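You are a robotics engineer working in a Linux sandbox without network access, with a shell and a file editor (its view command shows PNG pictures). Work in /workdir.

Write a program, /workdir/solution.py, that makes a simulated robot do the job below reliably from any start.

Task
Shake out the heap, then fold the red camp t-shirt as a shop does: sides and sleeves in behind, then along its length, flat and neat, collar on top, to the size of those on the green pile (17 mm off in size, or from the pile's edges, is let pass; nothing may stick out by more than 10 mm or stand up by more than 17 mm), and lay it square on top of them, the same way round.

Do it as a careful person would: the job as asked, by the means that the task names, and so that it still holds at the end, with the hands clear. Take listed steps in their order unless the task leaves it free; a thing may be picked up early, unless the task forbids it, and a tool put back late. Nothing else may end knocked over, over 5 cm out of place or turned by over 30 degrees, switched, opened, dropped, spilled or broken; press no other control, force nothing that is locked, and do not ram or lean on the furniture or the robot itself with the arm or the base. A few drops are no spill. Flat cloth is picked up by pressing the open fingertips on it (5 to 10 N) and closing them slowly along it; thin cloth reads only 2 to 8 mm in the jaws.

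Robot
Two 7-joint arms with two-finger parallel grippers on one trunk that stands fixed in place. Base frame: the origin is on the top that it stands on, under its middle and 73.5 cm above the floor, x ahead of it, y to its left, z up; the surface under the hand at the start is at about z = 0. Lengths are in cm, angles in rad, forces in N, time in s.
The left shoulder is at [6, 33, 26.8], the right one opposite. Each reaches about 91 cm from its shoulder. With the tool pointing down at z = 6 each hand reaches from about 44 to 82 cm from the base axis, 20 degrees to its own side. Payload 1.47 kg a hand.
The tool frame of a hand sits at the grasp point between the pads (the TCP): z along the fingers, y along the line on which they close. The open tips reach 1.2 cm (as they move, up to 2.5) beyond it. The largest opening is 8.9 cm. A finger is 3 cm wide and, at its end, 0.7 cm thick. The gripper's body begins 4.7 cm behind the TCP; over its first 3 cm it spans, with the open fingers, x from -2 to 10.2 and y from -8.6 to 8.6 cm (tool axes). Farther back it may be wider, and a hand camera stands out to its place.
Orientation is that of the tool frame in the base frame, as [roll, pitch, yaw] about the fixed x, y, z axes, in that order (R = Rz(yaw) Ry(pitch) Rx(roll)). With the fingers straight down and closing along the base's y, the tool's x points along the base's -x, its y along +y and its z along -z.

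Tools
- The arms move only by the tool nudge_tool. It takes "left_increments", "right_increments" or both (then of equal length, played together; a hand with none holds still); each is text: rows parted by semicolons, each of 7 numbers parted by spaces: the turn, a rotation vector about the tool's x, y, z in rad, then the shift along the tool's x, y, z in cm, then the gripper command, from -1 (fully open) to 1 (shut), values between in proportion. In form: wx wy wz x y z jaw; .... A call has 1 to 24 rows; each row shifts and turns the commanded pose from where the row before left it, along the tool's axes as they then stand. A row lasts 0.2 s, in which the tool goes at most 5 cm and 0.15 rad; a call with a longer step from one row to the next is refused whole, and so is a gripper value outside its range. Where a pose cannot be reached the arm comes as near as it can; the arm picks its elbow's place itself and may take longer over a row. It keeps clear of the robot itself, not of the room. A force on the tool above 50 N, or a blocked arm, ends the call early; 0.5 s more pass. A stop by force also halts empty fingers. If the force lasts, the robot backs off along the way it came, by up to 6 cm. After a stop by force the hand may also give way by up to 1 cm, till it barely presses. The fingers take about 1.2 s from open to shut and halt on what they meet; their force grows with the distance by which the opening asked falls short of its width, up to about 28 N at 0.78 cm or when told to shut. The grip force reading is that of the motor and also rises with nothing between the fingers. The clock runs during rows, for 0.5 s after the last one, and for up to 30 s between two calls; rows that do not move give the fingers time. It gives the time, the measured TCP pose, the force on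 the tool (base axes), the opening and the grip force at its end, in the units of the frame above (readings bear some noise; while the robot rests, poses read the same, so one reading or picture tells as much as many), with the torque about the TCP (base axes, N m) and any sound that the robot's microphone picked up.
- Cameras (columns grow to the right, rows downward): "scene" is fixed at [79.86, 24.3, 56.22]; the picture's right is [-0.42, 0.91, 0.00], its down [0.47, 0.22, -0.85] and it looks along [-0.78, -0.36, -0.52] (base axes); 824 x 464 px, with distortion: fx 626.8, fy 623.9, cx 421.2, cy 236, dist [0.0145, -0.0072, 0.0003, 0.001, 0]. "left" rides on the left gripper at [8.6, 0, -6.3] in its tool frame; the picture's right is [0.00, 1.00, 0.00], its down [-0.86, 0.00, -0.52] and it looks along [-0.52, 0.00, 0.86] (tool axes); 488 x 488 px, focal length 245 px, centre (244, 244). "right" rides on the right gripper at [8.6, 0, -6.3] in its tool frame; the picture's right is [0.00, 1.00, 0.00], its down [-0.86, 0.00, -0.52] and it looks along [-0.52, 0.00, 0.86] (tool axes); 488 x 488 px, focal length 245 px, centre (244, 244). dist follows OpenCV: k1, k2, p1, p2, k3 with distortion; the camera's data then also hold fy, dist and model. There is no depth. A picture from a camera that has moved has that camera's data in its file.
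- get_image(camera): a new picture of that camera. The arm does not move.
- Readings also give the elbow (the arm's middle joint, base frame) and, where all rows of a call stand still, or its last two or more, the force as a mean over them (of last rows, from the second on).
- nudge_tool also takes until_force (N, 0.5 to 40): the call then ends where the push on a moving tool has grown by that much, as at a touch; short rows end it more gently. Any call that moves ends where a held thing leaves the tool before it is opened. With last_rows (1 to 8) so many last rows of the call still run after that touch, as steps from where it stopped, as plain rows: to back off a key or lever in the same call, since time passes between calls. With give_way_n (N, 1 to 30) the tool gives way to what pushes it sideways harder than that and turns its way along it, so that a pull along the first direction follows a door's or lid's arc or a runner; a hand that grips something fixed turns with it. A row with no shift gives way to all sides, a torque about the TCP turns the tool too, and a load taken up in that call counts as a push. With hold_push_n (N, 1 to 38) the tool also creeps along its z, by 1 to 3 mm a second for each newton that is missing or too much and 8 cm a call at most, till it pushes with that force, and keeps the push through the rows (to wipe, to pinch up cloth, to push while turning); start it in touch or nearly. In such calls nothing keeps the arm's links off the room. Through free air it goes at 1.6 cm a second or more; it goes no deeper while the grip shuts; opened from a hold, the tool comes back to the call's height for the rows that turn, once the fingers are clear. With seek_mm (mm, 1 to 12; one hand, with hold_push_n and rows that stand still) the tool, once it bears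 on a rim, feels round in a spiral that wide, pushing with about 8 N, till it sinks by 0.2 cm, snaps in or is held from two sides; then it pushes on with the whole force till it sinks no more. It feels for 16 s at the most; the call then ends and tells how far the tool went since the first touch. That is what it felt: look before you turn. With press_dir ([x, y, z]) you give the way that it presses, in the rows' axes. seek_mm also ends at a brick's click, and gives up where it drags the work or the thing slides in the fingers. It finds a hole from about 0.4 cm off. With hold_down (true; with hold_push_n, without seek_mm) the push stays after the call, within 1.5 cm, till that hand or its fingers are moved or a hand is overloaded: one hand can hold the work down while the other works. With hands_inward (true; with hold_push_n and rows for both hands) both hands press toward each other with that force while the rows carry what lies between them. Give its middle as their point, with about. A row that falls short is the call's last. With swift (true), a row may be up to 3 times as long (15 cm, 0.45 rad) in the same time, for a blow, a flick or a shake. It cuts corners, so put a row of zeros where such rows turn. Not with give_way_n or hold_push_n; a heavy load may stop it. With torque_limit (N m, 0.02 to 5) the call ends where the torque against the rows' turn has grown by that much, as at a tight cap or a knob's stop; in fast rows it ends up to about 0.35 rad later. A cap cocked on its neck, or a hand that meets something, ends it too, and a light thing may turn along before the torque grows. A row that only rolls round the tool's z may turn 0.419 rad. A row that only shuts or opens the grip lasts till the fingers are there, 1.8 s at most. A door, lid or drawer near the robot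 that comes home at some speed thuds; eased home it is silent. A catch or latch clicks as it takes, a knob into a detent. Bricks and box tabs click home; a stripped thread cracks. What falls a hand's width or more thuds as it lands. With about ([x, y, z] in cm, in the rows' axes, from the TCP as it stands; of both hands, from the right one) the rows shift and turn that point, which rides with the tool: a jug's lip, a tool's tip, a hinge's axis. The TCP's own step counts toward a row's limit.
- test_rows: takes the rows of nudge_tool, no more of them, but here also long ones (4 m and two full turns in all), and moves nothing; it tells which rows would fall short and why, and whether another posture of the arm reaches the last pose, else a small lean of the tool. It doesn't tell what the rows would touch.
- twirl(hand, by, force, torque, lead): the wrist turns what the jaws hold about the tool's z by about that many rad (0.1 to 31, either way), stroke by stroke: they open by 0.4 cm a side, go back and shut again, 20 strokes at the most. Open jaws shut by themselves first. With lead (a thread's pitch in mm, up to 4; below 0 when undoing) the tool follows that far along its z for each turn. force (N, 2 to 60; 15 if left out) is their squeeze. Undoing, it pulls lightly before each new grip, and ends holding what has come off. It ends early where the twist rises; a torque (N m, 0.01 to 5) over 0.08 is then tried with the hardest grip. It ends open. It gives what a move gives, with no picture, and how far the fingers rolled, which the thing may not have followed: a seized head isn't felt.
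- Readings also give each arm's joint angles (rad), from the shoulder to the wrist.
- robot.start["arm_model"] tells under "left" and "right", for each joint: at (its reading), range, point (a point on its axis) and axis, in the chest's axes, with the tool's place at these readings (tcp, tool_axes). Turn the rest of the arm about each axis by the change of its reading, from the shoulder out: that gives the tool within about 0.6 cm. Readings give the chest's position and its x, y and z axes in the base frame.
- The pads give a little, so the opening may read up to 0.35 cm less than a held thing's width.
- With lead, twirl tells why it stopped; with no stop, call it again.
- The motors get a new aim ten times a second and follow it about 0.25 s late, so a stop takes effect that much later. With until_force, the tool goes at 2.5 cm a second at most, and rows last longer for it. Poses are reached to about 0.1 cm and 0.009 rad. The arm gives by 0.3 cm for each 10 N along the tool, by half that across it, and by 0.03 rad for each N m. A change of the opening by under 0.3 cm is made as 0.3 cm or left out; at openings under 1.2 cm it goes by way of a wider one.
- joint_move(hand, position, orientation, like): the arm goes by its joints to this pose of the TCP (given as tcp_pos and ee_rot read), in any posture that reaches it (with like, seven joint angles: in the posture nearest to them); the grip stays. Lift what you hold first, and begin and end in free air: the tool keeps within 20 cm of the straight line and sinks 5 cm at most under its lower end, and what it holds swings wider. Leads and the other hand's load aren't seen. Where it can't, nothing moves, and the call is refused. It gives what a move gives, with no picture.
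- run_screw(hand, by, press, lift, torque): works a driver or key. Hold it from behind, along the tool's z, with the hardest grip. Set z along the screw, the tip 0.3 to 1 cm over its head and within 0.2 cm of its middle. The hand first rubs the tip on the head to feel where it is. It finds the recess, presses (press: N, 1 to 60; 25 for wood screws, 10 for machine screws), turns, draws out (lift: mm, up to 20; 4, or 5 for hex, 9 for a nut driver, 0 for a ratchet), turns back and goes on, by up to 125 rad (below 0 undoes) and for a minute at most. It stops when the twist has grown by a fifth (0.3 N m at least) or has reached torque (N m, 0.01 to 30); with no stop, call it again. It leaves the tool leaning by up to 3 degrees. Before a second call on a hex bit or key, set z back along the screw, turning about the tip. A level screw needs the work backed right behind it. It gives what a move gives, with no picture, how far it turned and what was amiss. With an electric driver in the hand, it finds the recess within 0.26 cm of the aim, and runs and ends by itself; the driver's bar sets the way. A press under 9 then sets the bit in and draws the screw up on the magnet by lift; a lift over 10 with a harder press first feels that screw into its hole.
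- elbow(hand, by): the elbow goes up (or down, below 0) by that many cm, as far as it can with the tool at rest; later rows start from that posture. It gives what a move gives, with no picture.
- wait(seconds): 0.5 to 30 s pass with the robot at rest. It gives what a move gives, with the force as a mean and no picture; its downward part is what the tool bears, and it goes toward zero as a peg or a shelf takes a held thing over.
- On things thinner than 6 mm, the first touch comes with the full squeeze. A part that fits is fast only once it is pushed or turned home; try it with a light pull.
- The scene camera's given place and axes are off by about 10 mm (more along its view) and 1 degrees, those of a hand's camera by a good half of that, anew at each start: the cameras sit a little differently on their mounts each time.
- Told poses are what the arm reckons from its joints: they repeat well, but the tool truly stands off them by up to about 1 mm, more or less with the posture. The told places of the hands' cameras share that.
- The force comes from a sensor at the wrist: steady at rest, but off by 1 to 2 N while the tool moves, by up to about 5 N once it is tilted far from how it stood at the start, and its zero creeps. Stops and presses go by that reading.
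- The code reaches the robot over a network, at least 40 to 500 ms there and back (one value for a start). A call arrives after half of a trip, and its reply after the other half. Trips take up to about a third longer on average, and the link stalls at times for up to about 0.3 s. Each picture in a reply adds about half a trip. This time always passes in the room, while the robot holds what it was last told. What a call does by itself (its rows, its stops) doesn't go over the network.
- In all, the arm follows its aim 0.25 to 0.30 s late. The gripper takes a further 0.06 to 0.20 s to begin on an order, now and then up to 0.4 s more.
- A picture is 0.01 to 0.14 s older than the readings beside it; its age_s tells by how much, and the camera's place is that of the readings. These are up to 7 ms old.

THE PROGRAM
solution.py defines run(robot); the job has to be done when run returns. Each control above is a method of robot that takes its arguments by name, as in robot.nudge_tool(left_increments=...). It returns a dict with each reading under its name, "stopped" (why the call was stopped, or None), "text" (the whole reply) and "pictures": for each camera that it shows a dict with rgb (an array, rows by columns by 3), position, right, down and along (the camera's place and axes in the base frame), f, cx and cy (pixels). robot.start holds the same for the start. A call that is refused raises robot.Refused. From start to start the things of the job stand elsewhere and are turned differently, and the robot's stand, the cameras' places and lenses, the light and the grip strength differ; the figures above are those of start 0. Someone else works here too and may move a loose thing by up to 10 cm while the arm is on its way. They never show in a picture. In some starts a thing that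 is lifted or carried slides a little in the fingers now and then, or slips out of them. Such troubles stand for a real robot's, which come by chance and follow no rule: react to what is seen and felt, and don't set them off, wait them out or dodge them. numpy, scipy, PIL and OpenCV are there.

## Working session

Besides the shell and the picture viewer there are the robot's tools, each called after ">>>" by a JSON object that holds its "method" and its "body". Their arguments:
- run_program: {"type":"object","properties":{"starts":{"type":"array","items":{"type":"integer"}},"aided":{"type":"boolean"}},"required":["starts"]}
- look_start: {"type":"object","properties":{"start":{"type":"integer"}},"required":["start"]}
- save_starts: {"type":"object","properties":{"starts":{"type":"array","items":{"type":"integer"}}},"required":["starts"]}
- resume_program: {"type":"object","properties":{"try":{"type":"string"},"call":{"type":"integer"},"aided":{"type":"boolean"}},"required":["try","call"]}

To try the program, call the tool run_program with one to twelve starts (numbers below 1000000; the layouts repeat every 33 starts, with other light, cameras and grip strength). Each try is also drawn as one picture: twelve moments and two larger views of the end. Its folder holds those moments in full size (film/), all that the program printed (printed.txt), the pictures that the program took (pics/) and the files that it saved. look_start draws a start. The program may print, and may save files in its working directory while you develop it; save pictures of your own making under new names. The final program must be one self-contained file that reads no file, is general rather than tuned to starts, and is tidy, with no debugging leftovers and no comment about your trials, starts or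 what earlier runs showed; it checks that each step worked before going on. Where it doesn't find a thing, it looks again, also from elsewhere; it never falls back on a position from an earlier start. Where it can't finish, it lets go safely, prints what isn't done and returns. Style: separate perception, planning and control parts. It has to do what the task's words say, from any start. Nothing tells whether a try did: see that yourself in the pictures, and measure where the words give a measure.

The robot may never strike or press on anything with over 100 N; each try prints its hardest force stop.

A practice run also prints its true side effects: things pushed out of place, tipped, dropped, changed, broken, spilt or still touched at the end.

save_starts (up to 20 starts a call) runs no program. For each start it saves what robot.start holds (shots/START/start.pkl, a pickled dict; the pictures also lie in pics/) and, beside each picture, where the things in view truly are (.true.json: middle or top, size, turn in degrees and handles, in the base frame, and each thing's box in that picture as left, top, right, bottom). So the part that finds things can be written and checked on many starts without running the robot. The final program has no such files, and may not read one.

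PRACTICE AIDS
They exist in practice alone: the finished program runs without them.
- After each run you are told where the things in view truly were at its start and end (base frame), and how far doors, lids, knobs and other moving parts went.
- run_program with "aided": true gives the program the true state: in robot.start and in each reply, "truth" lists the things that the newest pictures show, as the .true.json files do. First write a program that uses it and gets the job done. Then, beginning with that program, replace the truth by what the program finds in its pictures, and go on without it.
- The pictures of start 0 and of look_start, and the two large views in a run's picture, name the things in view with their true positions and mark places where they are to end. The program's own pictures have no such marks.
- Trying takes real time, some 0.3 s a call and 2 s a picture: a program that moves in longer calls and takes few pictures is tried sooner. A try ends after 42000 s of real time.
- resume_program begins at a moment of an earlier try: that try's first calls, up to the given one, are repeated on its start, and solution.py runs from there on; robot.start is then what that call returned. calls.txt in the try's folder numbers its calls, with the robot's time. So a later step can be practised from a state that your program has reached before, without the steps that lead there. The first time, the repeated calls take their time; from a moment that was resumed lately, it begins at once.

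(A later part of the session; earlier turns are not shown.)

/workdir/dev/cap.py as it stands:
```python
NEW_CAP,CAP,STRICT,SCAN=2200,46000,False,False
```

```bash
cd /workdir && cat runs/032_start62/log.txt | cut -c1-200 | head -90; cat dev/spy.py dev/wrap.py
```

```text
[1] travel/swing t=2.3 real=2 | l [28.8,36.8,47.9] F[0.4,-0.5,1.4] g8.89 e52 j-0.3,-1.4 | r [38.7,-5.5,33.4] F[0.0,0.1,0.0] g8.89 e57 j-0.0,-2.4 
[2] travel/swing t=4.5 real=4 | l [28.9,36.8,47.9] F[0.6,-0.4,1.2] g8.89 e52 j-0.3,-1.4 | r [28.8,-36.9,47.9] F[-0.1,0.0,0.2] g8.89 e52 j-0.3,-1.4 
[3] look left survey/survey [[[44.6, 7.2, 0.1], [51.0, 8.1, 0.1], [57.6, 10.5, 0.2], [44.2, 1.1, 0.1]], [56.1, 6.2, 1.7], 0.2, 9.2]
[4] look right survey/survey [[[44.6, 7.2, 0.1], [51.0, 8.1, 0.1], [57.6, 10.5, 0.2], [44.2, 1.1, 0.1]], [56.1, 6.2, 1.7], 0.2, 9.2]
[5] travel/swing t=8.0 real=9 | l [28.9,36.8,47.9] F[0.6,-0.5,1.3] g8.89 e52 j-0.3,-1.4 | r [35.1,-20.0,49.9] F[-0.3,0.3,0.4] g8.89 e54 j0.1,0.4 
[6] travel/swing t=10.9 real=11 | l [35.1,19.9,49.8] F[0.1,-0.4,0.3] g8.89 e54 j0.2,0.4 | r [35.1,-20.0,49.9] F[-0.3,0.4,0.3] g8.89 e54 j0.1,0.4 
[7] look left survey/survey [[[44.6, 7.2, 0.1], [51.0, 8.1, 0.1], [57.6, 10.5, 0.2], [44.2, 1.1, 0.1]], [56.1, 6.2, 1.7], 0.2, 9.2]
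[8] look right survey/survey [[[44.6, 7.2, 0.1], [51.0, 8.1, 0.1], [57.6, 10.5, 0.2], [44.2, 1.1, 0.1]], [56.1, 6.2, 1.7], 0.2, 9.2]
[-] REFUSED joint_move travel/swing right [22, -34, 52] it found no way there; nothing moved
[-] REFUSED joint_move travel/swing left [22, 34, 52] it found no way there; nothing moved
[-] REFUSED joint_move travel/swing right [22, -34, 52] it found no way there; nothing moved
[-] REFUSED joint_move travel/swing left [22, 34, 52] it found no way there; nothing moved
[9] test travel/can_reach
[10] survey/travel t=14.5 real=16 | l [22.1,34.0,51.9] F[0.2,-0.2,0.3] g4.0 e48 j-0.1,0.1 | r [22.1,-34.0,51.9] F[0.0,0.3,-0.1] g3.95 e48 j-0.1,0.2 
[11] look left survey/survey [[[44.6, 7.2, 0.1], [51.0, 8.1, 0.1], [57.6, 10.5, 0.2], [44.2, 1.1, 0.1]], [56.1, 6.2, 1.7], 0.2, 9.2]
[12] look right survey/survey [[[44.6, 7.2, 0.1], [51.0, 8.1, 0.1], [57.6, 10.5, 0.2], [44.2, 1.1, 0.1]], [56.1, 6.2, 1.7], 0.2, 9.2]
[13] travel/swing t=18.1 real=21 | l [39.9,15.2,37.8] F[-0.4,0.6,-1.1] g4.0 e56 j0.3,2.0 | r [22.1,-34.0,51.9] F[0.1,0.3,0.2] g3.95 e48 j-0.1,0.2 
[14] travel/swing t=21.0 real=24 | l [39.8,15.2,37.9] F[-0.4,0.8,-0.9] g4.0 e56 j0.3,1.9 | r [39.8,-15.2,37.9] F[-0.3,0.1,0.0] g3.95 e56 j0.3,1.9 
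[15] look left survey/survey [[[44.6, 7.2, 0.1], [51.0, 8.1, 0.1], [57.6, 10.5, 0.2], [44.2, 1.1, 0.1]], [56.1, 6.2, 1.7], 0.2, 9.2]
[16] look right survey/survey [[[44.6, 7.2, 0.1], [51.0, 8.1, 0.1], [57.6, 10.5, 0.2], [44.2, 1.1, 0.1]], [56.1, 6.2, 1.7], 0.2, 9.2]
[17] travel/swing t=30.4 real=45 | l [39.8,15.2,37.9] F[-0.5,0.9,-1.0] g4.0 e56 j0.3,1.9 | r [27.0,-47.0,30.5] F[0.2,0.5,0.4] g3.95 e51 j0.0,-0.0 
[18] travel/swing t=33.9 real=48 | l [46.1,46.0,41.9] F[0.3,-0.3,0.1] g4.0 e56 j-0.1,-0.3 | r [27.0,-47.0,30.5] F[0.2,0.5,0.3] g3.95 e51 j0.0,0.0 
[19] look left seek/look [[[44.6, 7.2, 0.1], [51.0, 8.1, 0.1], [57.6, 10.5, 0.2], [44.2, 1.1, 0.1]], [56.1, 6.2, 1.7], 0.2, 9.2]
[20] travel/swing t=36.8 real=52 | l [27.1,47.0,30.6] F[0.0,0.3,0.3] g4.0 e51 j0.0,0.0 | r [27.0,-47.0,30.5] F[0.4,0.6,0.2] g3.95 e51 j0.0,0.0 
[21] travel/swing t=39.6 real=55 | l [27.1,47.0,30.6] F[0.3,0.1,0.2] g4.0 e51 j0.0,0.0 | r [43.1,6.0,49.8] F[-0.1,0.4,-0.1] g3.95 e53 j-0.3,0.8 
[22] look right seek/look [[[44.6, 7.2, 0.1], [51.0, 8.1, 0.1], [57.6, 10.5, 0.2], [44.2, 1.1, 0.1]], [56.1, 6.2, 1.7], 0.2, 9.2]
[23] travel/swing t=42.4 real=58 | l [27.1,47.0,30.6] F[0.1,0.3,0.4] g4.0 e51 j0.0,0.0 | r [51.3,14.2,18.5] F[-0.3,0.2,0.1] g3.95 e46 j0.0,-0.4 
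[24] test take/can_reach
[25] take/take t=44.5 real=84 | l [27.1,47.0,30.6] F[0.1,0.4,0.5] g4.0 e51 j0.0,0.0 | r [51.3,14.2,3.8] F[0.0,0.2,0.7] g3.95 e42 j0.0,-0.4 
[26] take/take t=49.2 real=234 | l [27.1,47.0,30.6] F[0.1,0.2,0.2] g4.0 e51 j0.0,0.0 | r [51.4,14.2,3.0] F[0.6,0.4,6.8] g0.39 e42 j0.0,-0.4 
[27] trail/carry t=52.8 real=328 | l [27.1,47.0,30.6] F[0.0,0.4,0.2] g4.0 e51 j0.0,0.0 | r [41.3,3.5,58.0] F[-0.3,0.4,-0.9] g0.36 e55 j0.1,-0.8 
[28] shake/carry t=56.1 real=399 | l [27.1,47.0,30.6] F[0.1,0.1,0.3] g4.0 e51 j0.0,0.0 | r [41.4,3.5,57.9] F[0.1,-0.2,-0.3] g0.36 e55 j0.2,-0.8 
[29] trail/carry t=61.8 real=539 | l [27.1,47.0,30.5] F[-0.1,0.2,0.2] g4.0 e51 j0.0,0.0 | r [43.2,-32.2,4.7] F[-0.2,0.8,1.0] g0.36 e56 j-0.3,-1.6 
[30] test release/can_reach
[31] open_out/release t=64.0 real=598 | l [27.1,47.0,30.5] F[-0.2,0.2,0.0] g4.0 e51 j0.0,0.0 | r [43.2,-35.3,7.7] F[-0.7,0.3,-0.1] g2.0 e56 j-0.3,-1.6 
[32] look/travel t=65.4 real=613 | l [27.1,47.0,30.5] F[-0.2,0.4,0.1] g4.0 e51 j0.0,0.0 | r [43.2,-35.2,18.5] F[0.2,0.5,0.1] g2.0 e56 j-0.4,-1.5 
[33] travel/swing t=68.8 real=617 | l [27.1,47.0,30.5] F[-0.1,0.4,0.1] g4.0 e51 j0.0,0.0 | r [35.1,-8.0,49.8] F[0.4,0.3,0.1] g2.0 e56 j0.2,0.7 
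[34] look right seek/look [[[39.2, -17.3, 3.3], [41.3, -25.8, 3.2], [47.1, -17.1, 3.8], [40.8, 1.3, 0.9]], [45.4, -20.9, 2.3], 0.35, 6.4]
[35] travel/swing t=70.4 real=620 | l [27.1,47.0,30.5] F[-0.2,0.3,0.1] g4.0 e51 j0.0,0.0 | r [36.2,-18.3,49.9] F[-0.3,0.6,0.2] g2.0 e55 j0.1,0.4 
[36] look right seek/look [[[39.2, -17.3, 3.3], [41.3, -25.8, 3.2], [47.1, -17.1, 3.8], [40.8, 1.3, 0.9]], [45.4, -20.9, 2.3], 0.35, 6.4]
[37] travel/swing t=73.5 real=623 | l [27.1,47.0,30.5] F[-0.1,0.3,0.2] g4.0 e51 j0.0,0.0 | r [40.7,-1.0,18.4] F[0.0,0.5,0.3] g2.0 e56 j0.2,-1.2 
[38] test take/can_reach
[39] take/take t=75.6 real=633 | l [27.1,47.0,30.5] F[0.0,0.3,0.1] g4.0 e51 j0.0,0.0 | r [40.7,-1.0,3.7] F[0.0,0.1,0.3] g4.03 e53 j0.1,-1.1 
[40] take/take t=85.1 real=860 | l [27.1,47.0,30.5] F[-0.1,0.2,0.2] g4.0 e51 j0.0,0.0 | r [40.8,-0.9,2.6] F[0.1,0.5,5.9] g0.47 e52 j0.1,-1.1 
[41] trail/carry t=88.8 real=948 | l [27.1,47.0,30.5] F[-0.2,0.4,0.1] g4.0 e51 j0.0,0.0 | r [41.4,3.3,58.0] F[0.1,0.4,-0.1] g0.47 e55 j0.3,-0.8 
[42] shake/carry t=91.8 real=1014 | l [27.1,47.0,30.5] F[0.1,0.4,0.3] g4.0 e51 j0.0,0.0 | r [41.5,3.2,58.1] F[0.2,0.5,0.2] g0.47 e55 j0.3,-0.8 
[43] trail/carry t=98.1 real=1158 | l [27.1,47.0,30.5] F[0.0,0.3,0.3] g4.0 e51 j0.0,0.0 | r [43.0,-31.8,4.4] F[0.4,0.4,0.6] g0.47 e56 j-0.2,-1.6 
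[44] travel/swing t=101.2 real=1232 | l [35.1,6.1,41.9] F[0.0,-0.1,0.1] g4.0 e56 j0.2,0.8 | r [43.0,-31.8,4.4] F[0.3,0.4,0.6] g0.47 e56 j-0.2,-1.6 
[45] look left take_far_tip/look [[[36.2, -4.3, 4.1], [40.2, 8.6, 0.2], [45.9, 5.2, 0.1], [43.3, -29.7, 2.4]], [46.5, -15.9, 0.2], 0.32, 5.4]
[46] travel/swing t=105.0 real=1337 | l [39.6,6.7,18.6] F[0.1,0.4,0.2] g4.0 e56 j-0.1,-0.8 | r [43.0,-31.8,4.4] F[0.3,0.4,0.6] g0.47 e56 j-0.2,-1.6 
[47] test take/can_reach
[48] take/take t=107.2 real=1396 | l [39.6,6.7,3.7] F[0.1,0.4,0.3] g4.0 e54 j-0.1,-0.8 | r [43.0,-31.8,4.4] F[0.2,0.4,0.6] g0.47 e56 j-0.2,-1.6 
[49] take/take t=116.1 real=1671 | l [39.8,6.6,2.8] F[0.4,1.1,6.1] g0.44 e54 j-0.1,-0.8 | r [43.0,-31.8,4.4] F[0.2,0.3,0.6] g0.47 e56 j-0.2,-1.6 
[50] take_far_tip/carry t=119.5 real=1756 | l [48.9,15.1,43.3] F[-0.1,0.2,-0.4] g0.39 e56 j-0.2,-1.2 | r [49.1,-23.4,43.4] F[0.1,0.9,0.3] g0.47 e56 j-0.1,-1.3 
[51] stretch/carry t=122.4 real=1808 | l [48.8,18.4,43.3] F[-0.4,-0.7,-0.3] g0.39 e56 j-0.2,-1.2 | r [49.0,-26.6,43.5] F[-0.1,1.8,0.5] g0.47 e56 j-0.1,-1.4 STOP stopped in row 11 (right hand): the for
[52] shake/carry t=124.8 real=1862 | l [48.9,18.4,43.3] F[-0.2,-0.6,-0.1] g0.39 e56 j-0.2,-1.2 | r [49.0,-26.6,43.5] F[0.0,1.3,0.2] g0.47 e56 j-0.1,-1.4 
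[53] drape/carry t=129.5 real=1957 | l [26.9,17.6,3.3] F[0.1,-0.1,0.7] g0.44 e56 j-0.0,-0.9 | r [27.1,-25.7,3.4] F[0.3,0.5,2.2] g0.47 e56 j0.0,-1.2 
[54] test release/can_reach
[55] test release/can_reach
[56] drape/release t=133.2 real=2019 | l [22.8,17.7,6.3] F[0.2,0.3,0.1] g2.03 e54 j0.0,-0.8 | r [22.9,-25.6,6.3] F[0.4,0.4,0.1] g2.0 e49 j-0.7,-0.8 
[57] look/travel t=134.7 real=2020 | l [22.8,17.7,18.5] F[0.3,0.6,0.0] g2.03 e49 j0.0,-0.8 | r [22.9,-25.6,18.6] F[-0.1,0.3,0.4] g2.0 e42 j-0.4,-0.7 
[58] travel/swing t=137.1 real=2022 | l [27.0,47.1,30.5] F[0.1,0.4,0.2] g2.03 e51 j0.0,0.0 | r [22.9,-25.6,18.6] F[-0.1,0.2,0.4] g2.0 e43 j-0.4,-0.7 
[59] travel/swing t=140.4 real=2026 | l [27.0,47.0,30.5] F[0.0,0.3,0.2] g2.03 e51 j0.0,0.0 | r [36.1,-4.0,49.8] F[-0.1,0.5,0.5] g2.0 e56 j0.2,0.8 
[60] look right seek/look [[[43.4, -2.6, 1.3], [25.0, 18.2, 1.8], [55.3, 3.8, 0.6], [23.6, -23.6, 2.6]], [44.9, -20.0, 0.2], 0.62, 2.9]
[61] look right seek/look [[[43.4, -2.6, 1.3], [25.0, 18.2, 1.8], [55.3, 3.8, 0.6], [23.6, -23.6, 2.6]], [44.9, -20.0, 0.2], 0.62, 2.9]
[62] travel/swing t=144.2 real=2030 | l [27.0,47.0,30.5] F[0.1,0.4,0.3] g2.03 e51 j0.0,0.0 | r [24.9,-26.6,18.5] F[-0.5,0.4,0.5] g2.0 e45 j0.4,-0.8 
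[63] travel/swing t=147.8 real=2033 | l [53.4,3.3,18.4] F[0.0,0.5,0.1] g2.03 e53 j0.0,-1.8 | r [24.9,-26.6,18.5] F[0.1,0.4,0.7] g2.0 e45 j0.4,-0.8 
[64] test take/can_reach
[65] take/take t=152.0 real=2061 | l [53.3,3.2,3.7] F[-0.2,0.4,0.3] g4.03 e49 j0.0,-1.8 | r [24.9,-26.5,3.7] F[-0.4,0.2,0.7] g4.03 e44 j-1.3,0.3 
[66] take/take t=161.6 real=2294 | l [53.5,3.1,2.8] F[-1.8,1.3,6.7] g0.52 e48 j0.0,-1.7 | r [25.0,-26.6,3.1] F[0.0,0.8,5.6] g0.81 e44 j-1.3,0.3 
[67] take_sleeves/carry t=164.7 real=2389 | l [48.8,16.7,43.1] F[-0.1,0.2,-0.1] g0.47 e56 j-0.1,-1.2 | r [48.8,-24.4,43.4] F[0.0,0.4,0.5] g0.75 e51 j-1.1,-0.8 
[68] stretch/carry t=166.8 real=2489 | l [48.8,18.4,43.1] F[0.0,-1.3,0.1] g0.47 e56 j-0.1,-1.2 | r [48.8,-26.1,43.3] F[-0.1,2.3,0.7] g0.73 e51 j-1.1,-0.9 STOP stopped in row 7 (left hand): the force o
[69] shake/carry t=169.1 real=2529 | l [48.8,18.4,43.1] F[0.2,-1.4,0.2] g0.47 e56 j-0.1,-1.2 | r [48.8,-26.1,43.4] F[0.0,2.2,0.6] g0.73 e51 j-1.1,-0.9 
[70] drape/raise_elbows t=170.7 real=2557 | l [48.8,18.4,43.1] F[0.0,-1.3,0.3] g0.47 e56 j-0.1,-1.2 | r [48.9,-26.1,43.4] F[-0.1,1.7,0.3] g0.75 e56 j-1.0,-1.3 
[71] drape/carry t=175.5 real=2641 | l [26.9,17.3,3.4] F[0.4,0.2,0.6] g0.47 e56 j0.1,-1.0 | r [27.1,-25.5,3.3] F[1.0,1.1,3.5] g0.75 e54 j-0.8,-0.8 
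[72] test release/can_reach
[73] test release/can_reach
[74] drape/release t=179.0 real=2684 | l [22.7,17.4,6.5] F[-0.2,0.3,0.2] g2.0 e54 j0.1,-0.9 | r [23.1,-25.4,6.3] F[-0.1,0.5,0.9] g2.0 e49 j-0.7,-0.7 
[75] look/travel t=180.3 real=2686 | l [22.7,17.3,18.4] F[0.0,0.5,-0.1] g2.0 e49 j0.1,-0.9 | r [23.0,-25.4,18.4] F[0.4,0.3,1.0] g2.0 e42 j-0.4,-0.7 
[76] travel/swing t=182.9 real=2689 | l [22.7,17.3,18.4] F[0.1,0.6,0.1] g2.0 e49 j0.1,-0.9 | r [27.0,-47.0,30.5] F[0.0,0.3,0.9] g2.0 e51 j0.0,-0.0 
[77] travel/swing t=185.6 real=2691 | l [46.1,45.9,41.8] F[0.0,0.0,0.3] g2.0 e56 j-0.1,-0.3 | r [27.0,-47.0,30.5] F[0.0,0.4,0.9] g2.0 e51 j0.0,-0.0 
[78] look left seek/look [[[53.3, -23.3, 1.3], [56.9, 6.9, 1.2], [26.0, 18.4, 1.1], [21.2, -24.8, 0.7]], [34.0, -6.8, 0.6], 0.7, 3.6]
[79] travel/swing t=188.6 real=2695 | l [27.1,47.0,30.5] F[0.2,0.7,0.4] g2.0 e51 j0.0,0.0 | r [27.0,-47.0,30.5] F[0.0,0.4,1.0] g2.0 e51 j0.0,-0.0 
[80] travel/swing t=191.6 real=2697 | l [27.1,47.0,30.5] F[0.0,0.5,0.3] g2.0 e51 j0.0,0.0 | r [36.1,-4.1,49.8] F[0.2,0.4,1.0] g2.0 e56 j0.2,0.8 
[81] look right seek/look [[[53.3, -23.3, 1.3], [56.9, 6.9, 1.2], [26.0, 18.4, 1.1], [21.2, -24.8, 0.7]], [34.0, -6.8, 0.6], 0.7, 3.6]
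[82] travel/swing t=195.9 real=2702 | l [27.1,47.0,30.5] F[0.1,0.6,0.4] g2.0 e51 j0.0,0.0 | r [53.0,-21.3,18.6] F[-0.3,0.4,0.9] g2.0 e56 j-0.1,-1.2 
[83] travel/swing t=198.8 real=2705 | l [56.1,5.5,18.5] F[-0.2,0.3,0.2] g2.0 e52 j-0.0,-1.2 | r [53.0,-21.3,18.6] F[-0.2,0.4,0.8] g2.0 e56 j-0.1,-1.2 
[84] test take/can_reach
[85] take/take t=201.7 real=2723 | l [56.0,5.1,3.1] F[-0.1,0.4,0.5] g4.52 e48 j0.0,-1.2 | r [53.0,-21.2,3.1] F[0.1,0.4,1.1] g4.47 e52 j0.0,-1.2 
[86] take/take t=204.4 real=2764 | l [54.2,5.2,2.8] F[1.5,0.4,5.3] g0.52 e49 j0.0,-1.2 | r [51.1,-21.0,2.7] F[-0.1,1.0,6.2] g0.31 e53 j0.0,-1.2 
import pickle as _pk, time as _tm, sys as _sys
class Spy:
    "development wrapper: logs calls and truth to files"
    def __init__(s,robot):
        s.r=robot; s.start=robot.start; s.Refused=robot.Refused; s.n=0; s.t0=_tm.time(); s.f=open("log.txt","w"); s.rec=[]; s.truth=None; s.pile=None; s.notes={}
        s.take(robot.start); s.rec.append(dict(n=0,kind="start",truth=robot.start.get("truth"),notes=s.notes))
    def take(s,rep):
        for t in rep.get("truth") or []:
            if "red" in t["name"]: s.truth=t
            if "green" in t["name"] and t["centre"][2]>3: s.pile=t
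    def log(s,*a): s.f.write(" ".join(map(str,a))+"\n"); s.f.flush()
    def tag(s):
        f=_sys._getframe(2); names=[]
        while f and f.f_code.co_name!="run":
            if f.f_code.co_name not in("move","picture","<listcomp>","<dictcomp>","<genexpr>"): names.append(f.f_code.co_name)
            f=f.f_back
        return "/".join(names[:2][::-1])
    def __getattr__(s,name):
        fn=getattr(s.r,name)
        def call(**kw):
            try: rep=fn(**kw)
            except s.Refused as e:
                s.log(f"[-] REFUSED {name} {s.tag()}",kw.get("hand"),[round(x) for x in kw.get("position",[])],str(e)[:100]); raise
            s.n+=1; s.take(rep); tag=s.tag()
            if name=="get_image":
                s.log(f"[{s.n}] look {kw['camera']} {tag}",s.truth and [s.truth[k] for k in("own_corners","neck","lies_open","top_z")])
                s.rec.append(dict(n=s.n,kind="look",tag=tag,cam=kw["camera"],truth=rep.get("truth")))
                _pk.dump(s.rec,open("rec.pkl","wb"))
            elif name=="test_rows":
                s.log(f"[{s.n}] test {tag}",*[k[0]+" "+v[v.find("("):][:110] for k,v in rep.items() if "fall short" in k])
            elif "t" in rep:
                s.log(f"[{s.n}] {tag} t={rep['t']} real={_tm.time()-s.t0:.0f}",*[f"| {h[0]} {[round(x,1) for x in rep[h+'_tcp_pos']]} F{rep[h+'_wrist_force']} g{rep[h+'_finger_gap']} e{rep[h+'_elbow'][2]:.0f} j{rep[h+'_joint angles'][2]:.1f},{rep[h+'_joint angles'][6]:.1f}".replace(", ",",") for h in ("left","right")],
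                      "STOP "+str(rep["stopped"])[:150] if rep["stopped"] else "",*[l[:220] for l in rep["text"].split("\n") if "short" in l or "sound" in l or "slid" in l])
            return rep
        return call
_run, _Job = run, Job
class Cap(Exception): pass
class Job(_Job):
    def real(s): return _tm.time()-s.hands.robot.t0
    def survey(s):
        super().survey(); r=s.hands.robot
        r.notes.update(mounts=s.mounts,table=np.packbits(s.table))
    def note(s):
        s.hands.robot.notes.update(pile=vars(s.room.pile),airing=vars(s.airing),folding=s.folding and vars(s.folding))
    def lay_flat(s):
        s.note(); super().lay_flat()
    def open_out(s):
        s.note()
        if s.real()>NEW_CAP: raise Cap
        super().open_out()
    def shirt(s,*a,**k):
        if s.real()>CAP: raise Cap
        return super().shirt(*a,**k)
    def demand(s,what,error,limit):
        if STRICT: return super().demand(what,error,limit)
        print(f"{what}: {error:.1f} cm off")
    def scan(s,xy,height,turn,base):
        for k in (0,-1,1):
            hand=LEFT if xy[1]>14 else RIGHT
            s.hands.travel({hand:view_pose((*(xy+k*base*perp(direction(turn))),height),SIDE[hand]*math.pi+turn)}); s.hands.picture(hand)
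    def stack(s,depth):
        super().stack(depth); s.note(); s.seen=0
    def inspect(s):
        super().inspect(); P=s.room.pile; s.seen+=1
        if SCAN and s.seen==2: s.scan(P.centre,38,heading(P.ahead),9)
def run(robot):
    global print
    robot=Spy(robot); print=lambda *a: robot.log("##",*a)
    try: _run(robot)
    except Cap: print("CAP")
    except Exception:
        import traceback; print("CRASH",traceback.format_exc())
    finally: _pk.dump(robot.rec,open("rec.pkl","wb"))
```

```bash
cd /workdir && paste <(head -143 runs/032_start62/calls.txt) <(head -143 runs/033_start62/calls.txt) | head -75; ls runs | tail -50 | tr '\n' ' '
```

```text
1 2.3 s joint_move	1 2.3 s joint_move
2 4.5 s joint_move	2 4.5 s joint_move
3 4.8 s get_image	3 4.8 s get_image
4 5.0 s get_image	4 5.0 s get_image
5 8.0 s joint_move	5 8.0 s joint_move
6 10.9 s joint_move	6 10.9 s joint_move
7 11.1 s get_image	7 11.1 s get_image
8 11.4 s get_image	8 11.4 s get_image
9 12.5 s test_rows	9 11.6 s test_rows
10 14.5 s nudge_tool	10 13.4 s nudge_tool
11 14.8 s get_image	11 13.6 s get_image
12 15.1 s get_image	12 13.9 s get_image
13 18.1 s joint_move	13 17.0 s joint_move
14 21.0 s joint_move	14 19.8 s joint_move
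15 21.2 s get_image	15 20.0 s get_image
16 21.5 s get_image	16 20.3 s get_image
17 30.4 s joint_move	17 29.2 s joint_move
18 33.9 s joint_move	18 32.7 s joint_move
19 34.0 s get_image	19 32.9 s get_image
20 36.8 s joint_move	20 35.0 s joint_move
21 39.6 s joint_move	21 37.9 s joint_move
22 39.8 s get_image	22 38.0 s get_image
23 42.4 s joint_move	23 40.5 s joint_move
24 42.6 s test_rows	24 40.7 s test_rows
25 44.5 s nudge_tool	25 42.6 s nudge_tool
26 49.2 s nudge_tool	26 51.5 s nudge_tool
27 52.8 s nudge_tool	27 55.1 s nudge_tool
28 56.1 s nudge_tool	28 58.2 s nudge_tool
29 61.8 s nudge_tool	29 63.8 s nudge_tool
30 61.9 s test_rows	30 63.9 s test_rows
31 64.0 s nudge_tool	31 66.2 s nudge_tool
32 65.4 s nudge_tool	32 67.5 s nudge_tool
33 68.8 s joint_move	33 70.9 s joint_move
34 69.0 s get_image	34 71.1 s get_image
35 70.4 s joint_move	35 73.3 s joint_move
36 70.6 s get_image	36 73.5 s get_image
37 73.5 s joint_move	37 77.1 s joint_move
38 73.7 s test_rows	38 77.3 s test_rows
39 75.6 s nudge_tool	39 79.2 s nudge_tool
40 85.1 s nudge_tool	40 83.3 s nudge_tool
41 88.8 s nudge_tool	41 87.0 s nudge_tool
42 91.8 s nudge_tool	42 90.0 s nudge_tool
43 98.1 s nudge_tool	43 95.5 s nudge_tool
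44 101.2 s joint_move	44 98.6 s joint_move
45 101.4 s get_image	45 98.8 s get_image
46 105.0 s joint_move	46 102.5 s joint_move
47 105.3 s test_rows	47 102.7 s test_rows
48 107.2 s nudge_tool	48 104.6 s nudge_tool
49 116.1 s nudge_tool	49 108.3 s nudge_tool
50 119.5 s nudge_tool	50 111.0 s nudge_tool
51 122.4 s nudge_tool	51 113.9 s nudge_tool
52 124.8 s nudge_tool	52 116.4 s nudge_tool
53 129.5 s nudge_tool	53 121.8 s nudge_tool
54 129.7 s test_rows	54 122.0 s test_rows
55 129.9 s test_rows	55 122.2 s test_rows
56 133.2 s nudge_tool	56 124.6 s nudge_tool
57 134.7 s nudge_tool	57 125.9 s nudge_tool
58 137.1 s joint_move	58 128.3 s joint_move
59 140.4 s joint_move	59 131.6 s joint_move
60 140.7 s get_image	60 131.8 s get_image
61 141.1 s get_image	61 132.3 s get_image
62 144.2 s joint_move	62 136.0 s joint_move
63 147.8 s joint_move	63 139.6 s joint_move
64 148.0 s test_rows	64 139.8 s test_rows
65 152.0 s nudge_tool	65 143.8 s nudge_tool
66 161.6 s nudge_tool	66 148.3 s nudge_tool
67 164.7 s nudge_tool	67 151.2 s nudge_tool
68 166.8 s nudge_tool	68 153.6 s nudge_tool
69 169.1 s nudge_tool	69 156.0 s nudge_tool
70 170.7 s elbow	70 157.4 s elbow
71 175.5 s nudge_tool	71 162.3 s nudge_tool
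72 175.7 s test_rows	72 162.5 s test_rows
73 175.9 s test_rows	73 162.7 s test_rows
74 179.0 s nudge_tool	74 165.1 s nudge_tool
75 180.3 s nudge_tool	75 166.5 s nudge_tool
025_start23 025_start24 025_start26 025_start27 025_start28 025_start29 025_start32 026_start0 026_start22 026_start27 026_start8 028_start0 028_start1 028_start14 028_start18 028_start20 028_start25 028_start29 028_start3 028_start4 028_start6 028_start8 028_start9 029_start8 030_start6 031_start34 031_start35 031_start36 031_start38 031_start40 031_start43 031_start45 031_start47 031_start51 031_start58 031_start62 031_start64 032_start34 032_start36 032_start37 032_start38 032_start39 032_start40 032_start43 032_start45 032_start47 032_start51 032_start58 032_start62 033_start62 
```

```bash
cd /workdir && for d in runs/028_* runs/031_* runs/032_*; do echo "$d refused=$(grep -c REFUSED $d/log.txt) first=$(grep -n -m1 REFUSED $d/log.txt | cut -c1-80) | $(grep -m1 -n 'fold_length/carry' $d/log.txt | cut -c1-50)"; done; grep -h REFUSED runs/03[12]_*/log.txt | sed 's/it found.*//' | sort | uniq -c | sort -rn | head -30
```

```text
runs/028_start0 refused=0 first= | 
runs/028_start1 refused=0 first= | 107:[103] fold_length/carry t=230.2 real=2111 | l 
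runs/028_start14 refused=0 first= | 108:[104] fold_length/carry t=241.1 real=2291 | l 
runs/028_start18 refused=0 first= | 
runs/028_start20 refused=0 first= | 112:[108] fold_length/carry t=248.3 real=2255 | l 
runs/028_start25 refused=0 first= | 
runs/028_start29 refused=0 first= | 
runs/028_start3 refused=0 first= | 
runs/028_start4 refused=0 first= | 
runs/028_start6 refused=0 first= | 
runs/028_start8 refused=0 first= | 
runs/028_start9 refused=0 first= | 
runs/031_start34 refused=4 first=9:[-] REFUSED joint_move travel/swing left [22, 34, 52] it found no way there; n | 
runs/031_start35 refused=4 first=9:[-] REFUSED joint_move travel/swing left [22, 34, 52] it found no way there; n | 143:[134] fold_length/carry t=290.8 real=1755 | l 
runs/031_start36 refused=4 first=9:[-] REFUSED joint_move travel/swing left [22, 34, 52] it found no way there; n | 
runs/031_start38 refused=4 first=9:[-] REFUSED joint_move travel/swing left [22, 34, 52] it found no way there; n | 
runs/031_start40 refused=4 first=9:[-] REFUSED joint_move travel/swing right [22, -34, 52] it found no way there; | 
runs/031_start43 refused=4 first=9:[-] REFUSED joint_move travel/swing right [22, -34, 52] it found no way there; | 
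runs/031_start45 refused=4 first=9:[-] REFUSED joint_move travel/swing right [22, -34, 52] it found no way there; | 
runs/031_start47 refused=4 first=9:[-] REFUSED joint_move travel/swing left [22, 34, 52] it found no way there; n | 
runs/031_start51 refused=4 first=9:[-] REFUSED joint_move travel/swing right [22, -34, 52] it found no way there; | 
runs/031_start58 refused=9 first=9:[-] REFUSED joint_move travel/swing right [22, -34, 52] it found no way there; | 214:[198] fold_length/carry t=442.7 real=2887 | l 
runs/031_start62 refused=4 first=9:[-] REFUSED joint_move travel/swing left [22, 34, 52] it found no way there; n | 
runs/031_start64 refused=32 first=9:[-] REFUSED joint_move travel/swing left [22, 34, 52] it found no way there; n | 
runs/032_start34 refused=4 first=9:[-] REFUSED joint_move travel/swing right [22, -34, 52] it found no way there; | 
runs/032_start36 refused=4 first=9:[-] REFUSED joint_move travel/swing right [22, -34, 52] it found no way there; | 
runs/032_start37 refused=6 first=9:[-] REFUSED joint_move travel/swing left [22, 34, 52] it found no way there; n | 
runs/032_start38 refused=5 first=9:[-] REFUSED joint_move travel/swing left [22, 34, 52] it found no way there; n | 
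runs/032_start39 refused=4 first=9:[-] REFUSED joint_move travel/swing left [22, 34, 52] it found no way there; n | 
runs/032_start40 refused=4 first=9:[-] REFUSED joint_move travel/swing right [22, -34, 52] it found no way there; | 
runs/032_start43 refused=4 first=9:[-] REFUSED joint_move travel/swing right [22, -34, 52] it found no way there; | 
runs/032_start45 refused=4 first=9:[-] REFUSED joint_move travel/swing left [22, 34, 52] it found no way there; n | 
runs/032_start47 refused=4 first=9:[-] REFUSED joint_move travel/swing left [22, 34, 52] it found no way there; n | 
runs/032_start51 refused=9 first=9:[-] REFUSED joint_move travel/swing left [22, 34, 52] it found no way there; n | 
runs/032_start58 refused=7 first=9:[-] REFUSED joint_move travel/swing right [22, -34, 52] it found no way there; | 
runs/032_start62 refused=4 first=9:[-] REFUSED joint_move travel/swing right [22, -34, 52] it found no way there; | 156:[147] fold_length/carry t=313.9 real=3589 | l 
     48 [-] REFUSED joint_move travel/swing right [22, -34, 52] 
     48 [-] REFUSED joint_move travel/swing left [22, 34, 52] 
     28 [-] REFUSED joint_move travel/swing right [50, 14, 42] 
      4 [-] REFUSED joint_move travel/swing left [34, -35, 18] 
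      2 [-] REFUSED joint_move travel/swing right [27, -47, 30] 
      2 [-] REFUSED joint_move travel/swing right [19, 17, 18] 
      2 [-] REFUSED joint_move travel/swing right [15, -35, 50] 
      2 [-] REFUSED joint_move travel/swing left [35, -35, 18] 
      2 [-] REFUSED joint_move travel/swing left [12, -18, 18] 
      1 [-] REFUSED joint_move travel/swing left [53, -11, 18] 
      1 [-] REFUSED joint_move travel/swing left [38, -29, 18] 
```

```bash
cd /workdir && grep -n "SURVEY" -A2 old/src_028/d0_pose.py; for s in 1 14 20; do echo == $s; grep '##' runs/028_start$s/log.txt; grep -n -B12 -m1 'fold_length/carry' runs/028_start$s/log.txt | cut -c1-170; done; cat dev/sv.py dev/geo.py dev/mkres.py
```

```text
96:SURVEY = [{hand: view_pose((x, SIDE[hand] * y, z), SIDE[hand] * rad(yaw)) for hand in HANDS}
97-          for x, y, z, yaw in [(30, 30, 56, 100), (42, 20, 58, 180), (29, 34, 60, 180), (41, 22, 46, 260)]]
98-
== 1
## laid out: 1.00 of the outline is in place
## the first side: 1.4 cm off
## the width: 1.7 cm off
## the width: 1.7 cm off
## the size: 2.9 cm off
## Starting again: the size is not neat enough
## CAP
95-[93] fold_side/release t=211.1 real=1988 | l [50.3,-5.4,7.0] F[0.6,0.1,0.2] g1.96 e38 | r [21.8,2.2,6.4] F[-0.2,0.0,-0.2] g2.0 e54 
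96-[94] look/travel t=213.9 real=1991 | l [50.3,-4.8,17.4] F[0.3,-0.1,-0.1] g1.96 e42 | r [21.8,3.5,17.5] F[-0.3,-0.2,-0.3] g2.0 e56 
97-[95] look/travel t=217.3 real=1994 | l [27.1,47.0,30.4] F[0.6,0.1,0.1] g3.96 e30 | r [34.2,-1.8,49.9] F[-0.3,-0.3,-0.2] g4.0 e56 
98-[96] look right seek/look [[[19.8, -3.8, 1.2], [19.2, 4.1, 1.4], [52.0, -2.9, 1.7], [51.7, 0.7, 0.8]], [61.4, -1.7, 0.2], 0.56, 3.3]
99-## the width: 1.7 cm off
100-[97] look right seek/look [[[19.8, -3.8, 1.2], [19.2, 4.1, 1.4], [52.0, -2.9, 1.7], [51.7, 0.7, 0.8]], [61.4, -1.7, 0.2], 0.56, 3.3]
101-## the width: 1.7 cm off
102-[98] test first_reachable/can_reach r (row 17: the arm would meet the robot's body; short by 2.2 cm and 0.017 rad; another posture of the arm reache
103-[99] test first_reachable/can_reach
104-[100] fold_length/take t=222.6 real=2000 | l [58.7,6.5,15.5] F[0.2,0.1,0.3] g4.56 e44 | r [59.4,-9.5,15.6] F[-0.1,-0.4,-0.4] g4.6 e49 
105-[101] fold_length/take t=224.4 real=2011 | l [58.6,6.3,3.7] F[0.2,0.0,0.0] g4.56 e40 | r [59.3,-9.4,3.7] F[0.1,-0.5,0.0] g4.6 e45 
106-[102] fold_length/take t=227.0 real=2059 | l [56.7,6.3,3.1] F[1.5,0.3,5.8] g0.36 e41 | r [57.4,-9.3,3.0] F[1.1,0.1,5.1] g0.48 e46 
107:[103] fold_length/carry t=230.2 real=2111 | l [41.5,6.8,18.2] F[0.3,0.0,-0.2] g0.36 e51 | r [41.3,-8.9,18.9] F[-0.2,-0.4,-0.2] g0.2 e56 
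== 14
## laid out: 1.00 of the outline is in place
## the first side: 0.8 cm off
## the width: 1.2 cm off
## the width: 1.0 cm off
## the size: 1.5 cm off
## Starting again: stopped in row 5 (left hand): the arm was blocked (arm near the robot's body); the commanded pose is now the measured one
## Starting again: the left hand did not reach its place
## CAP
96-[94] fold_side/carry t=219.1 real=2146 | l [55.7,-13.6,3.9] F[-0.1,0.4,0.7] g0.23 e30 | r [26.8,-6.1,3.5] F[-0.1,0.2,0.6] g0.2 e56 
97-[95] fold_side/release t=221.3 real=2169 | l [55.7,-16.8,6.9] F[0.1,0.0,0.0] g1.97 e29 | r [26.9,-9.4,6.5] F[-0.3,0.2,0.6] g2.03 e56 
98-[96] look/travel t=223.6 real=2171 | l [55.8,-16.2,17.6] F[0.2,0.2,0.5] g1.97 e35 | r [26.7,-8.0,17.4] F[-0.3,0.0,0.5] g2.03 e56 
99-[97] look/travel t=228.7 real=2175 | l [26.9,47.0,30.2] F[0.0,0.2,0.3] g3.89 e26 | r [39.2,-11.1,49.9] F[0.2,0.3,0.5] g4.03 e56 
100-[98] look right seek/look [[[23.3, -16.7, 1.4], [23.6, -5.8, 1.9], [57.0, -13.7, 1.7], [56.5, -8.1, 1.4]], [65.7, -11.1, 0.2], 0.57, 2.7]
101-## the width: 1.2 cm off
102-[99] look right seek/look [[[23.3, -16.7, 1.4], [23.6, -5.8, 1.9], [57.0, -13.7, 1.7], [56.5, -8.1, 1.4]], [65.7, -11.1, 0.2], 0.57, 2.7]
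103-## the width: 1.0 cm off
104-[100] test first_reachable/can_reach
105-[101] fold_length/take t=233.2 real=2180 | l [64.1,-3.0,15.4] F[0.1,0.3,0.2] g4.47 e36 | r [63.6,-18.9,15.5] F[-0.2,0.3,0.3] g4.32 e50 
106-[102] fold_length/take t=234.8 real=2186 | l [63.9,-3.2,3.6] F[0.1,0.3,0.3] g4.47 e31 | r [63.6,-18.8,3.7] F[-0.4,0.4,0.9] g4.32 e47 
107-[103] fold_length/take t=237.4 real=2228 | l [62.0,-3.3,3.0] F[0.8,0.1,5.8] g0.43 e32 | r [61.7,-18.7,3.1] F[0.5,0.1,4.7] g0.35 e48 
108:[104] fold_length/carry t=241.1 real=2291 | l [44.5,-3.4,18.3] F[0.2,-0.3,-0.1] g0.41 e44 | r [44.5,-18.8,18.1] F[0.1,0.6,0.3] g0.32 e57 
== 20
## laid out: 0.99 of the outline is in place
## the first side: 1.3 cm off
## the width: 0.8 cm off
## the width: 0.9 cm off
## the size: 1.6 cm off
## the size: 1.0 cm off
## the place on the pile: 1.5 cm off
## The red shirt lies folded on the green pile.
100-[97] draw_in/take t=226.8 real=2079 | l [18.6,3.2,2.9] F[-1.6,-0.1,5.3] g0.3 e56 | r [16.5,-10.9,3.0] F[-1.4,-0.8,5.7] g0.44 e56 
101-[98] draw_in/carry t=228.5 real=2112 | l [15.0,3.8,3.2] F[0.1,0.0,0.0] g0.3 e56 | r [12.8,-10.6,3.4] F[0.4,-0.5,0.1] g0.22 e55 
102-[99] draw_in/release t=230.6 real=2136 | l [11.9,4.2,6.1] F[0.2,0.0,-0.5] g2.0 e56 | r [9.7,-10.3,6.3] F[0.1,-0.4,-0.2] g2.0 e53 
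103-[100] look/travel t=232.0 real=2137 | l [12.0,4.1,17.5] F[-0.2,0.0,0.0] g2.0 e54 | r [9.8,-10.2,17.5] F[0.4,-0.7,-0.3] g2.0 e47 
104-[101] look/travel t=236.1 real=2140 | l [27.1,47.0,30.5] F[-0.2,0.1,-0.2] g4.07 e36 | r [29.0,-2.6,49.8] F[-0.1,-0.5,0.1] g4.0 e56 
105-[102] look right seek/look [[[12.0, -6.2, 1.1], [14.7, 1.7, 0.4], [45.9, -9.7, 1.7], [43.0, -5.6, 1.8]], [53.9, -9.3, 0.0], 0.56, 2.4]
106-## the width: 0.9 cm off
107-[103] test first_reachable/can_reach r (row 18: the arm would meet the robot's body; short by 2.2 cm and 0.017 rad; another posture of the arm reache
108-[104] test first_reachable/can_reach
109-[105] fold_length/take t=240.5 real=2146 | l [53.2,0.1,15.5] F[-0.1,0.2,-0.1] g4.4 e46 | r [51.6,-16.0,15.7] F[-0.1,-0.4,0.0] g4.59 e55 
110-[106] fold_length/take t=242.2 real=2150 | l [53.0,0.1,3.8] F[0.0,-0.1,0.2] g4.4 e42 | r [51.4,-16.1,3.6] F[0.3,-0.6,0.0] g4.59 e52 
111-[107] fold_length/take t=244.8 real=2193 | l [51.1,0.3,3.0] F[0.6,-0.4,5.8] g0.44 e43 | r [49.4,-15.7,2.9] F[1.2,-0.2,4.9] g0.22 e53 
112:[108] fold_length/carry t=248.3 real=2255 | l [43.4,1.3,18.4] F[-0.3,0.5,-0.2] g0.41 e53 | r [41.6,-14.8,18.6] F[-0.2,-0.3,-0.3] g0.22 e56 
from sh import *
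"calibrated top views of runs: sv.py COLS WIDTH run[:first[:last]] ..."
cols=int(sys.argv[1]); ims=[]
for a in sys.argv[2:]:
    d,*rg=a.split(':'); d='/workdir/runs/'+d.replace('_','_start'); lo,hi=([int(x) for x in rg]+[0,9999][len(rg):])
    rec=pickle.load(open(d+'/rec.pkl','rb')); M=rec[0].get('notes',{}).get('mounts'); L=list(looks(d))
    for i,(f,r,t) in enumerate(L):
        lab=d.split('start')[-1]+' #'+str(r['n'])
        if 'survey' in r['tag'] or not lo<=r['n']<=hi: continue
        if i+1<len(L) and L[i+1][1]['n']<=r['n']+2 and L[i+1][1]['tag']==r['tag'] and r['cam']!='scene' and t and L[i+1][2] and L[i+1][2]['own_corners']==t['own_corners'] and not os.environ.get('ALL'): continue
        if r['cam']=='scene':
            im=cv2.imread(f); im=cv2.resize(im,(600,338)); im=np.pad(im,((0,202),(0,0),(0,0))); cv2.putText(im,lab,(5,22),0,0.7,(255,255,255),2); ims.append(im); continue
        v=View(r['cam'],load(f),M[r['cam']])
        if v.axes[2,2]>-0.6 or v.eye[2]<35:
            im=np.pad(cv2.resize(cv2.imread(f),(540,540)),((0,0),(0,60),(0,0))); cv2.putText(im,lab,(5,22),0,0.7,(255,255,255),2); ims.append(im); continue
        if 'pile' in r['tag']: continue
        im=top(v,t,lab) if v.eye[2]>48.5 else top(v,t,lab,half=(16.2,18),res=0.06,z=6.6 if t and t['top_z']>6.5 else 1.8)
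        g=[q for q in r['truth'] or [] if 'green' in q['name'] and q['centre'][2]>3]
        if g and v.eye[2]<48.5:
            B=Box(np.array(g[0]['centre'][:2]),direction(rad(g[0]['yaw']+90)),18.9,22.9)
            Q=np.array([B.at(a*9.45,b*11.45) for a,b in((1,1),(1,-1),(-1,-1),(-1,1))])
            cv2.polylines(im,[((Q-v.eye[:2]+[16.2,18])[:,::-1]/0.06).round().astype(np.int32)],True,(255,255,0),1)
        ims.append(im)
mont(ims,cols,min(600,1900//cols),'/workdir/dev/m.png')
"fold geometry: strip before the length fold, packet, place on the pile"
import sys,re; sys.path.insert(0,'/workdir/dev')
from sh import *
for d in sorted(sum((glob.glob('/workdir/runs/'+p) for p in sys.argv[1:]),[])):
    rec=pickle.load(open(d+'/rec.pkl','rb')); N=rec[0]['notes']; T=np.unpackbits(N['table']).reshape(MAP_SHAPE)>0; out=[]; last=None
    for f,r,t in [x for x in looks(d) if 'seek' in x[1]['tag']]:
        v=View(r['cam'],load(f),N['mounts'][r['cam']])
        if not t or (t['own_corners'],v.eye[2]>54)==last: continue
        if v.eye[2]>54 and 0.5<t['lies_open']<0.6:
            c=find_cloth(v,0.8,'red',grow(T,6))
            if not c.whole or c.shows_front(): continue
            b=find_strip(c,N['folding']['ahead'])
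            if b.width>25: continue
            w=[np.linalg.norm(c.edge(b.at(0,a),b.outward(LEFT))-c.edge(b.at(0,a),b.outward(RIGHT))) for a in (-17,-5,5,13)]
            out.append(f"strip#{r['n']} z{t['top_z']} L{b.length:.1f} w{np.round(w,1)} neck{b.local(np.array(t['neck'][:2])).round(1)}")
        elif v.eye[2]<48.5 and t['lies_open']<0.36:
            c=find_cloth(v,v.eye[2]-40.5,'red',grow(T,6))
            if not c.shows_front(): continue
            b=c.folded_box(); s=f"packet#{r['n']} z{t['top_z']} {b.width:.1f}x{b.length:.1f}"
            g=[q for q in r['truth'] or [] if 'green' in q['name'] and q['centre'][2]>3]
            if t['top_z']>6.5 and g:
                G=Frame(np.array(g[0]['centre'][:2]),direction(rad(g[0]['yaw']-90))); q=G.local(GRID[c.mask])
                s+=f" off{G.local(b.centre).round(1)} {np.degrees(heading(b.ahead)-heading(G.ahead)):.0f}deg edges R{q[:,0].min()+9.45:.1f} L{q[:,0].max()-9.45:.1f} collar{q[:,1].min()+11.45:.1f} fold{q[:,1].max()-11.45:.1f}"
            out.append(s)
        else: continue
        last=(t['own_corners'],v.eye[2]>54)
    if out: print(d.split('/')[-1],*out,sep='\n    ')
"mkres.py RUN CALL 'steps': writes dev/res.py, which goes on from a call of an earlier run"
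import sys,base64,zlib; sys.path.insert(0,'/workdir/dev')
from sh import *
d='/workdir/runs/'+sys.argv[1].replace('_','_start'); N=pickle.load(open(d+'/rec.pkl','rb'))[0]['notes']
data=dict(mounts={h:list(map(float,m)) for h,m in N['mounts'].items()},table=base64.b64encode(zlib.compress(N['table'].tobytes())).decode(),
  **{k:{a:np.asarray(b).tolist() for a,b in N[k].items()} for k in('pile','airing','folding') if N.get(k)})
open('/workdir/dev/res.py','w').write(f'''
import base64,zlib
_D={data!r}
def _run(robot):
    j=Job(robot); A=lambda d:[np.array(v) if isinstance(v,list) else v for v in d.values()]
    j.mounts={{h:np.array(m) for h,m in _D["mounts"].items()}}
    j.table=np.unpackbits(np.frombuffer(zlib.decompress(base64.b64decode(_D["table"])),np.uint8)).reshape(MAP_SHAPE)>0
    robot.notes.update(mounts=j.mounts,table=np.packbits(j.table))
    p=A(_D["pile"]); j.room=Room(j.table,Box(p[0],p[1],18.7,22.65)); j.airing=Frame(*A(_D["airing"])); j.folding=Frame(*A(_D["folding"])) if "folding" in _D else j.room.folding_site()
    j.places=dict(red=j.folding.at(0,20),green=p[0]); j.note(); j.seen=0
    def flat(): j.spread=Spread(j.folding.at(0,-2),np.array([perp(j.folding.ahead),j.folding.ahead]))
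    try:
        {sys.argv[2]}
    except Setback as e: print("SETBACK",e)
''')
```

```bash
cd /workdir && sed -i 's/(29, 34, 60, 180)/(35, 38, 60, 180)/' src/d0_pose.py && python3 dev/mkres.py 028_14 'flat(); j.persist(j.fold_length); j.persist(j.stack); j.inspect(); j.hands.pat(*pats(j.room.pile)); j.inspect(); j.put_down()' && grep -o "'pile.*" dev/res.py && echo 'NEW_CAP,CAP,STRICT,SCAN=2200,46000,False,True' > dev/cap.py && ./mk.sh dev/spy.py dev/wrap.py dev/cap.py dev/res.py && python3 dev/sv.py 3 028_14:80:125 && sed -n 96,100p runs/028_start14/calls.txt
```

```text
'pile': {'centre': [25.132617075919118, 25.199445251977583], 'ahead': [0.5566799891759229, 0.8307270247506664], 'width': 18.515478501364566, 'length': 22.57985395859682}, 'airing': {'centre': [24.0, -23.0], 'ahead': [1.0, 0.0]}, 'folding': {'centre': [26.0, -11.0], 'ahead': [1.0, 0.0]}}
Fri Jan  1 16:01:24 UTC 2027
96 223.6 s nudge_tool
97 228.7 s nudge_tool
98 228.9 s get_image
99 229.1 s get_image
100 229.3 s test_rows
```

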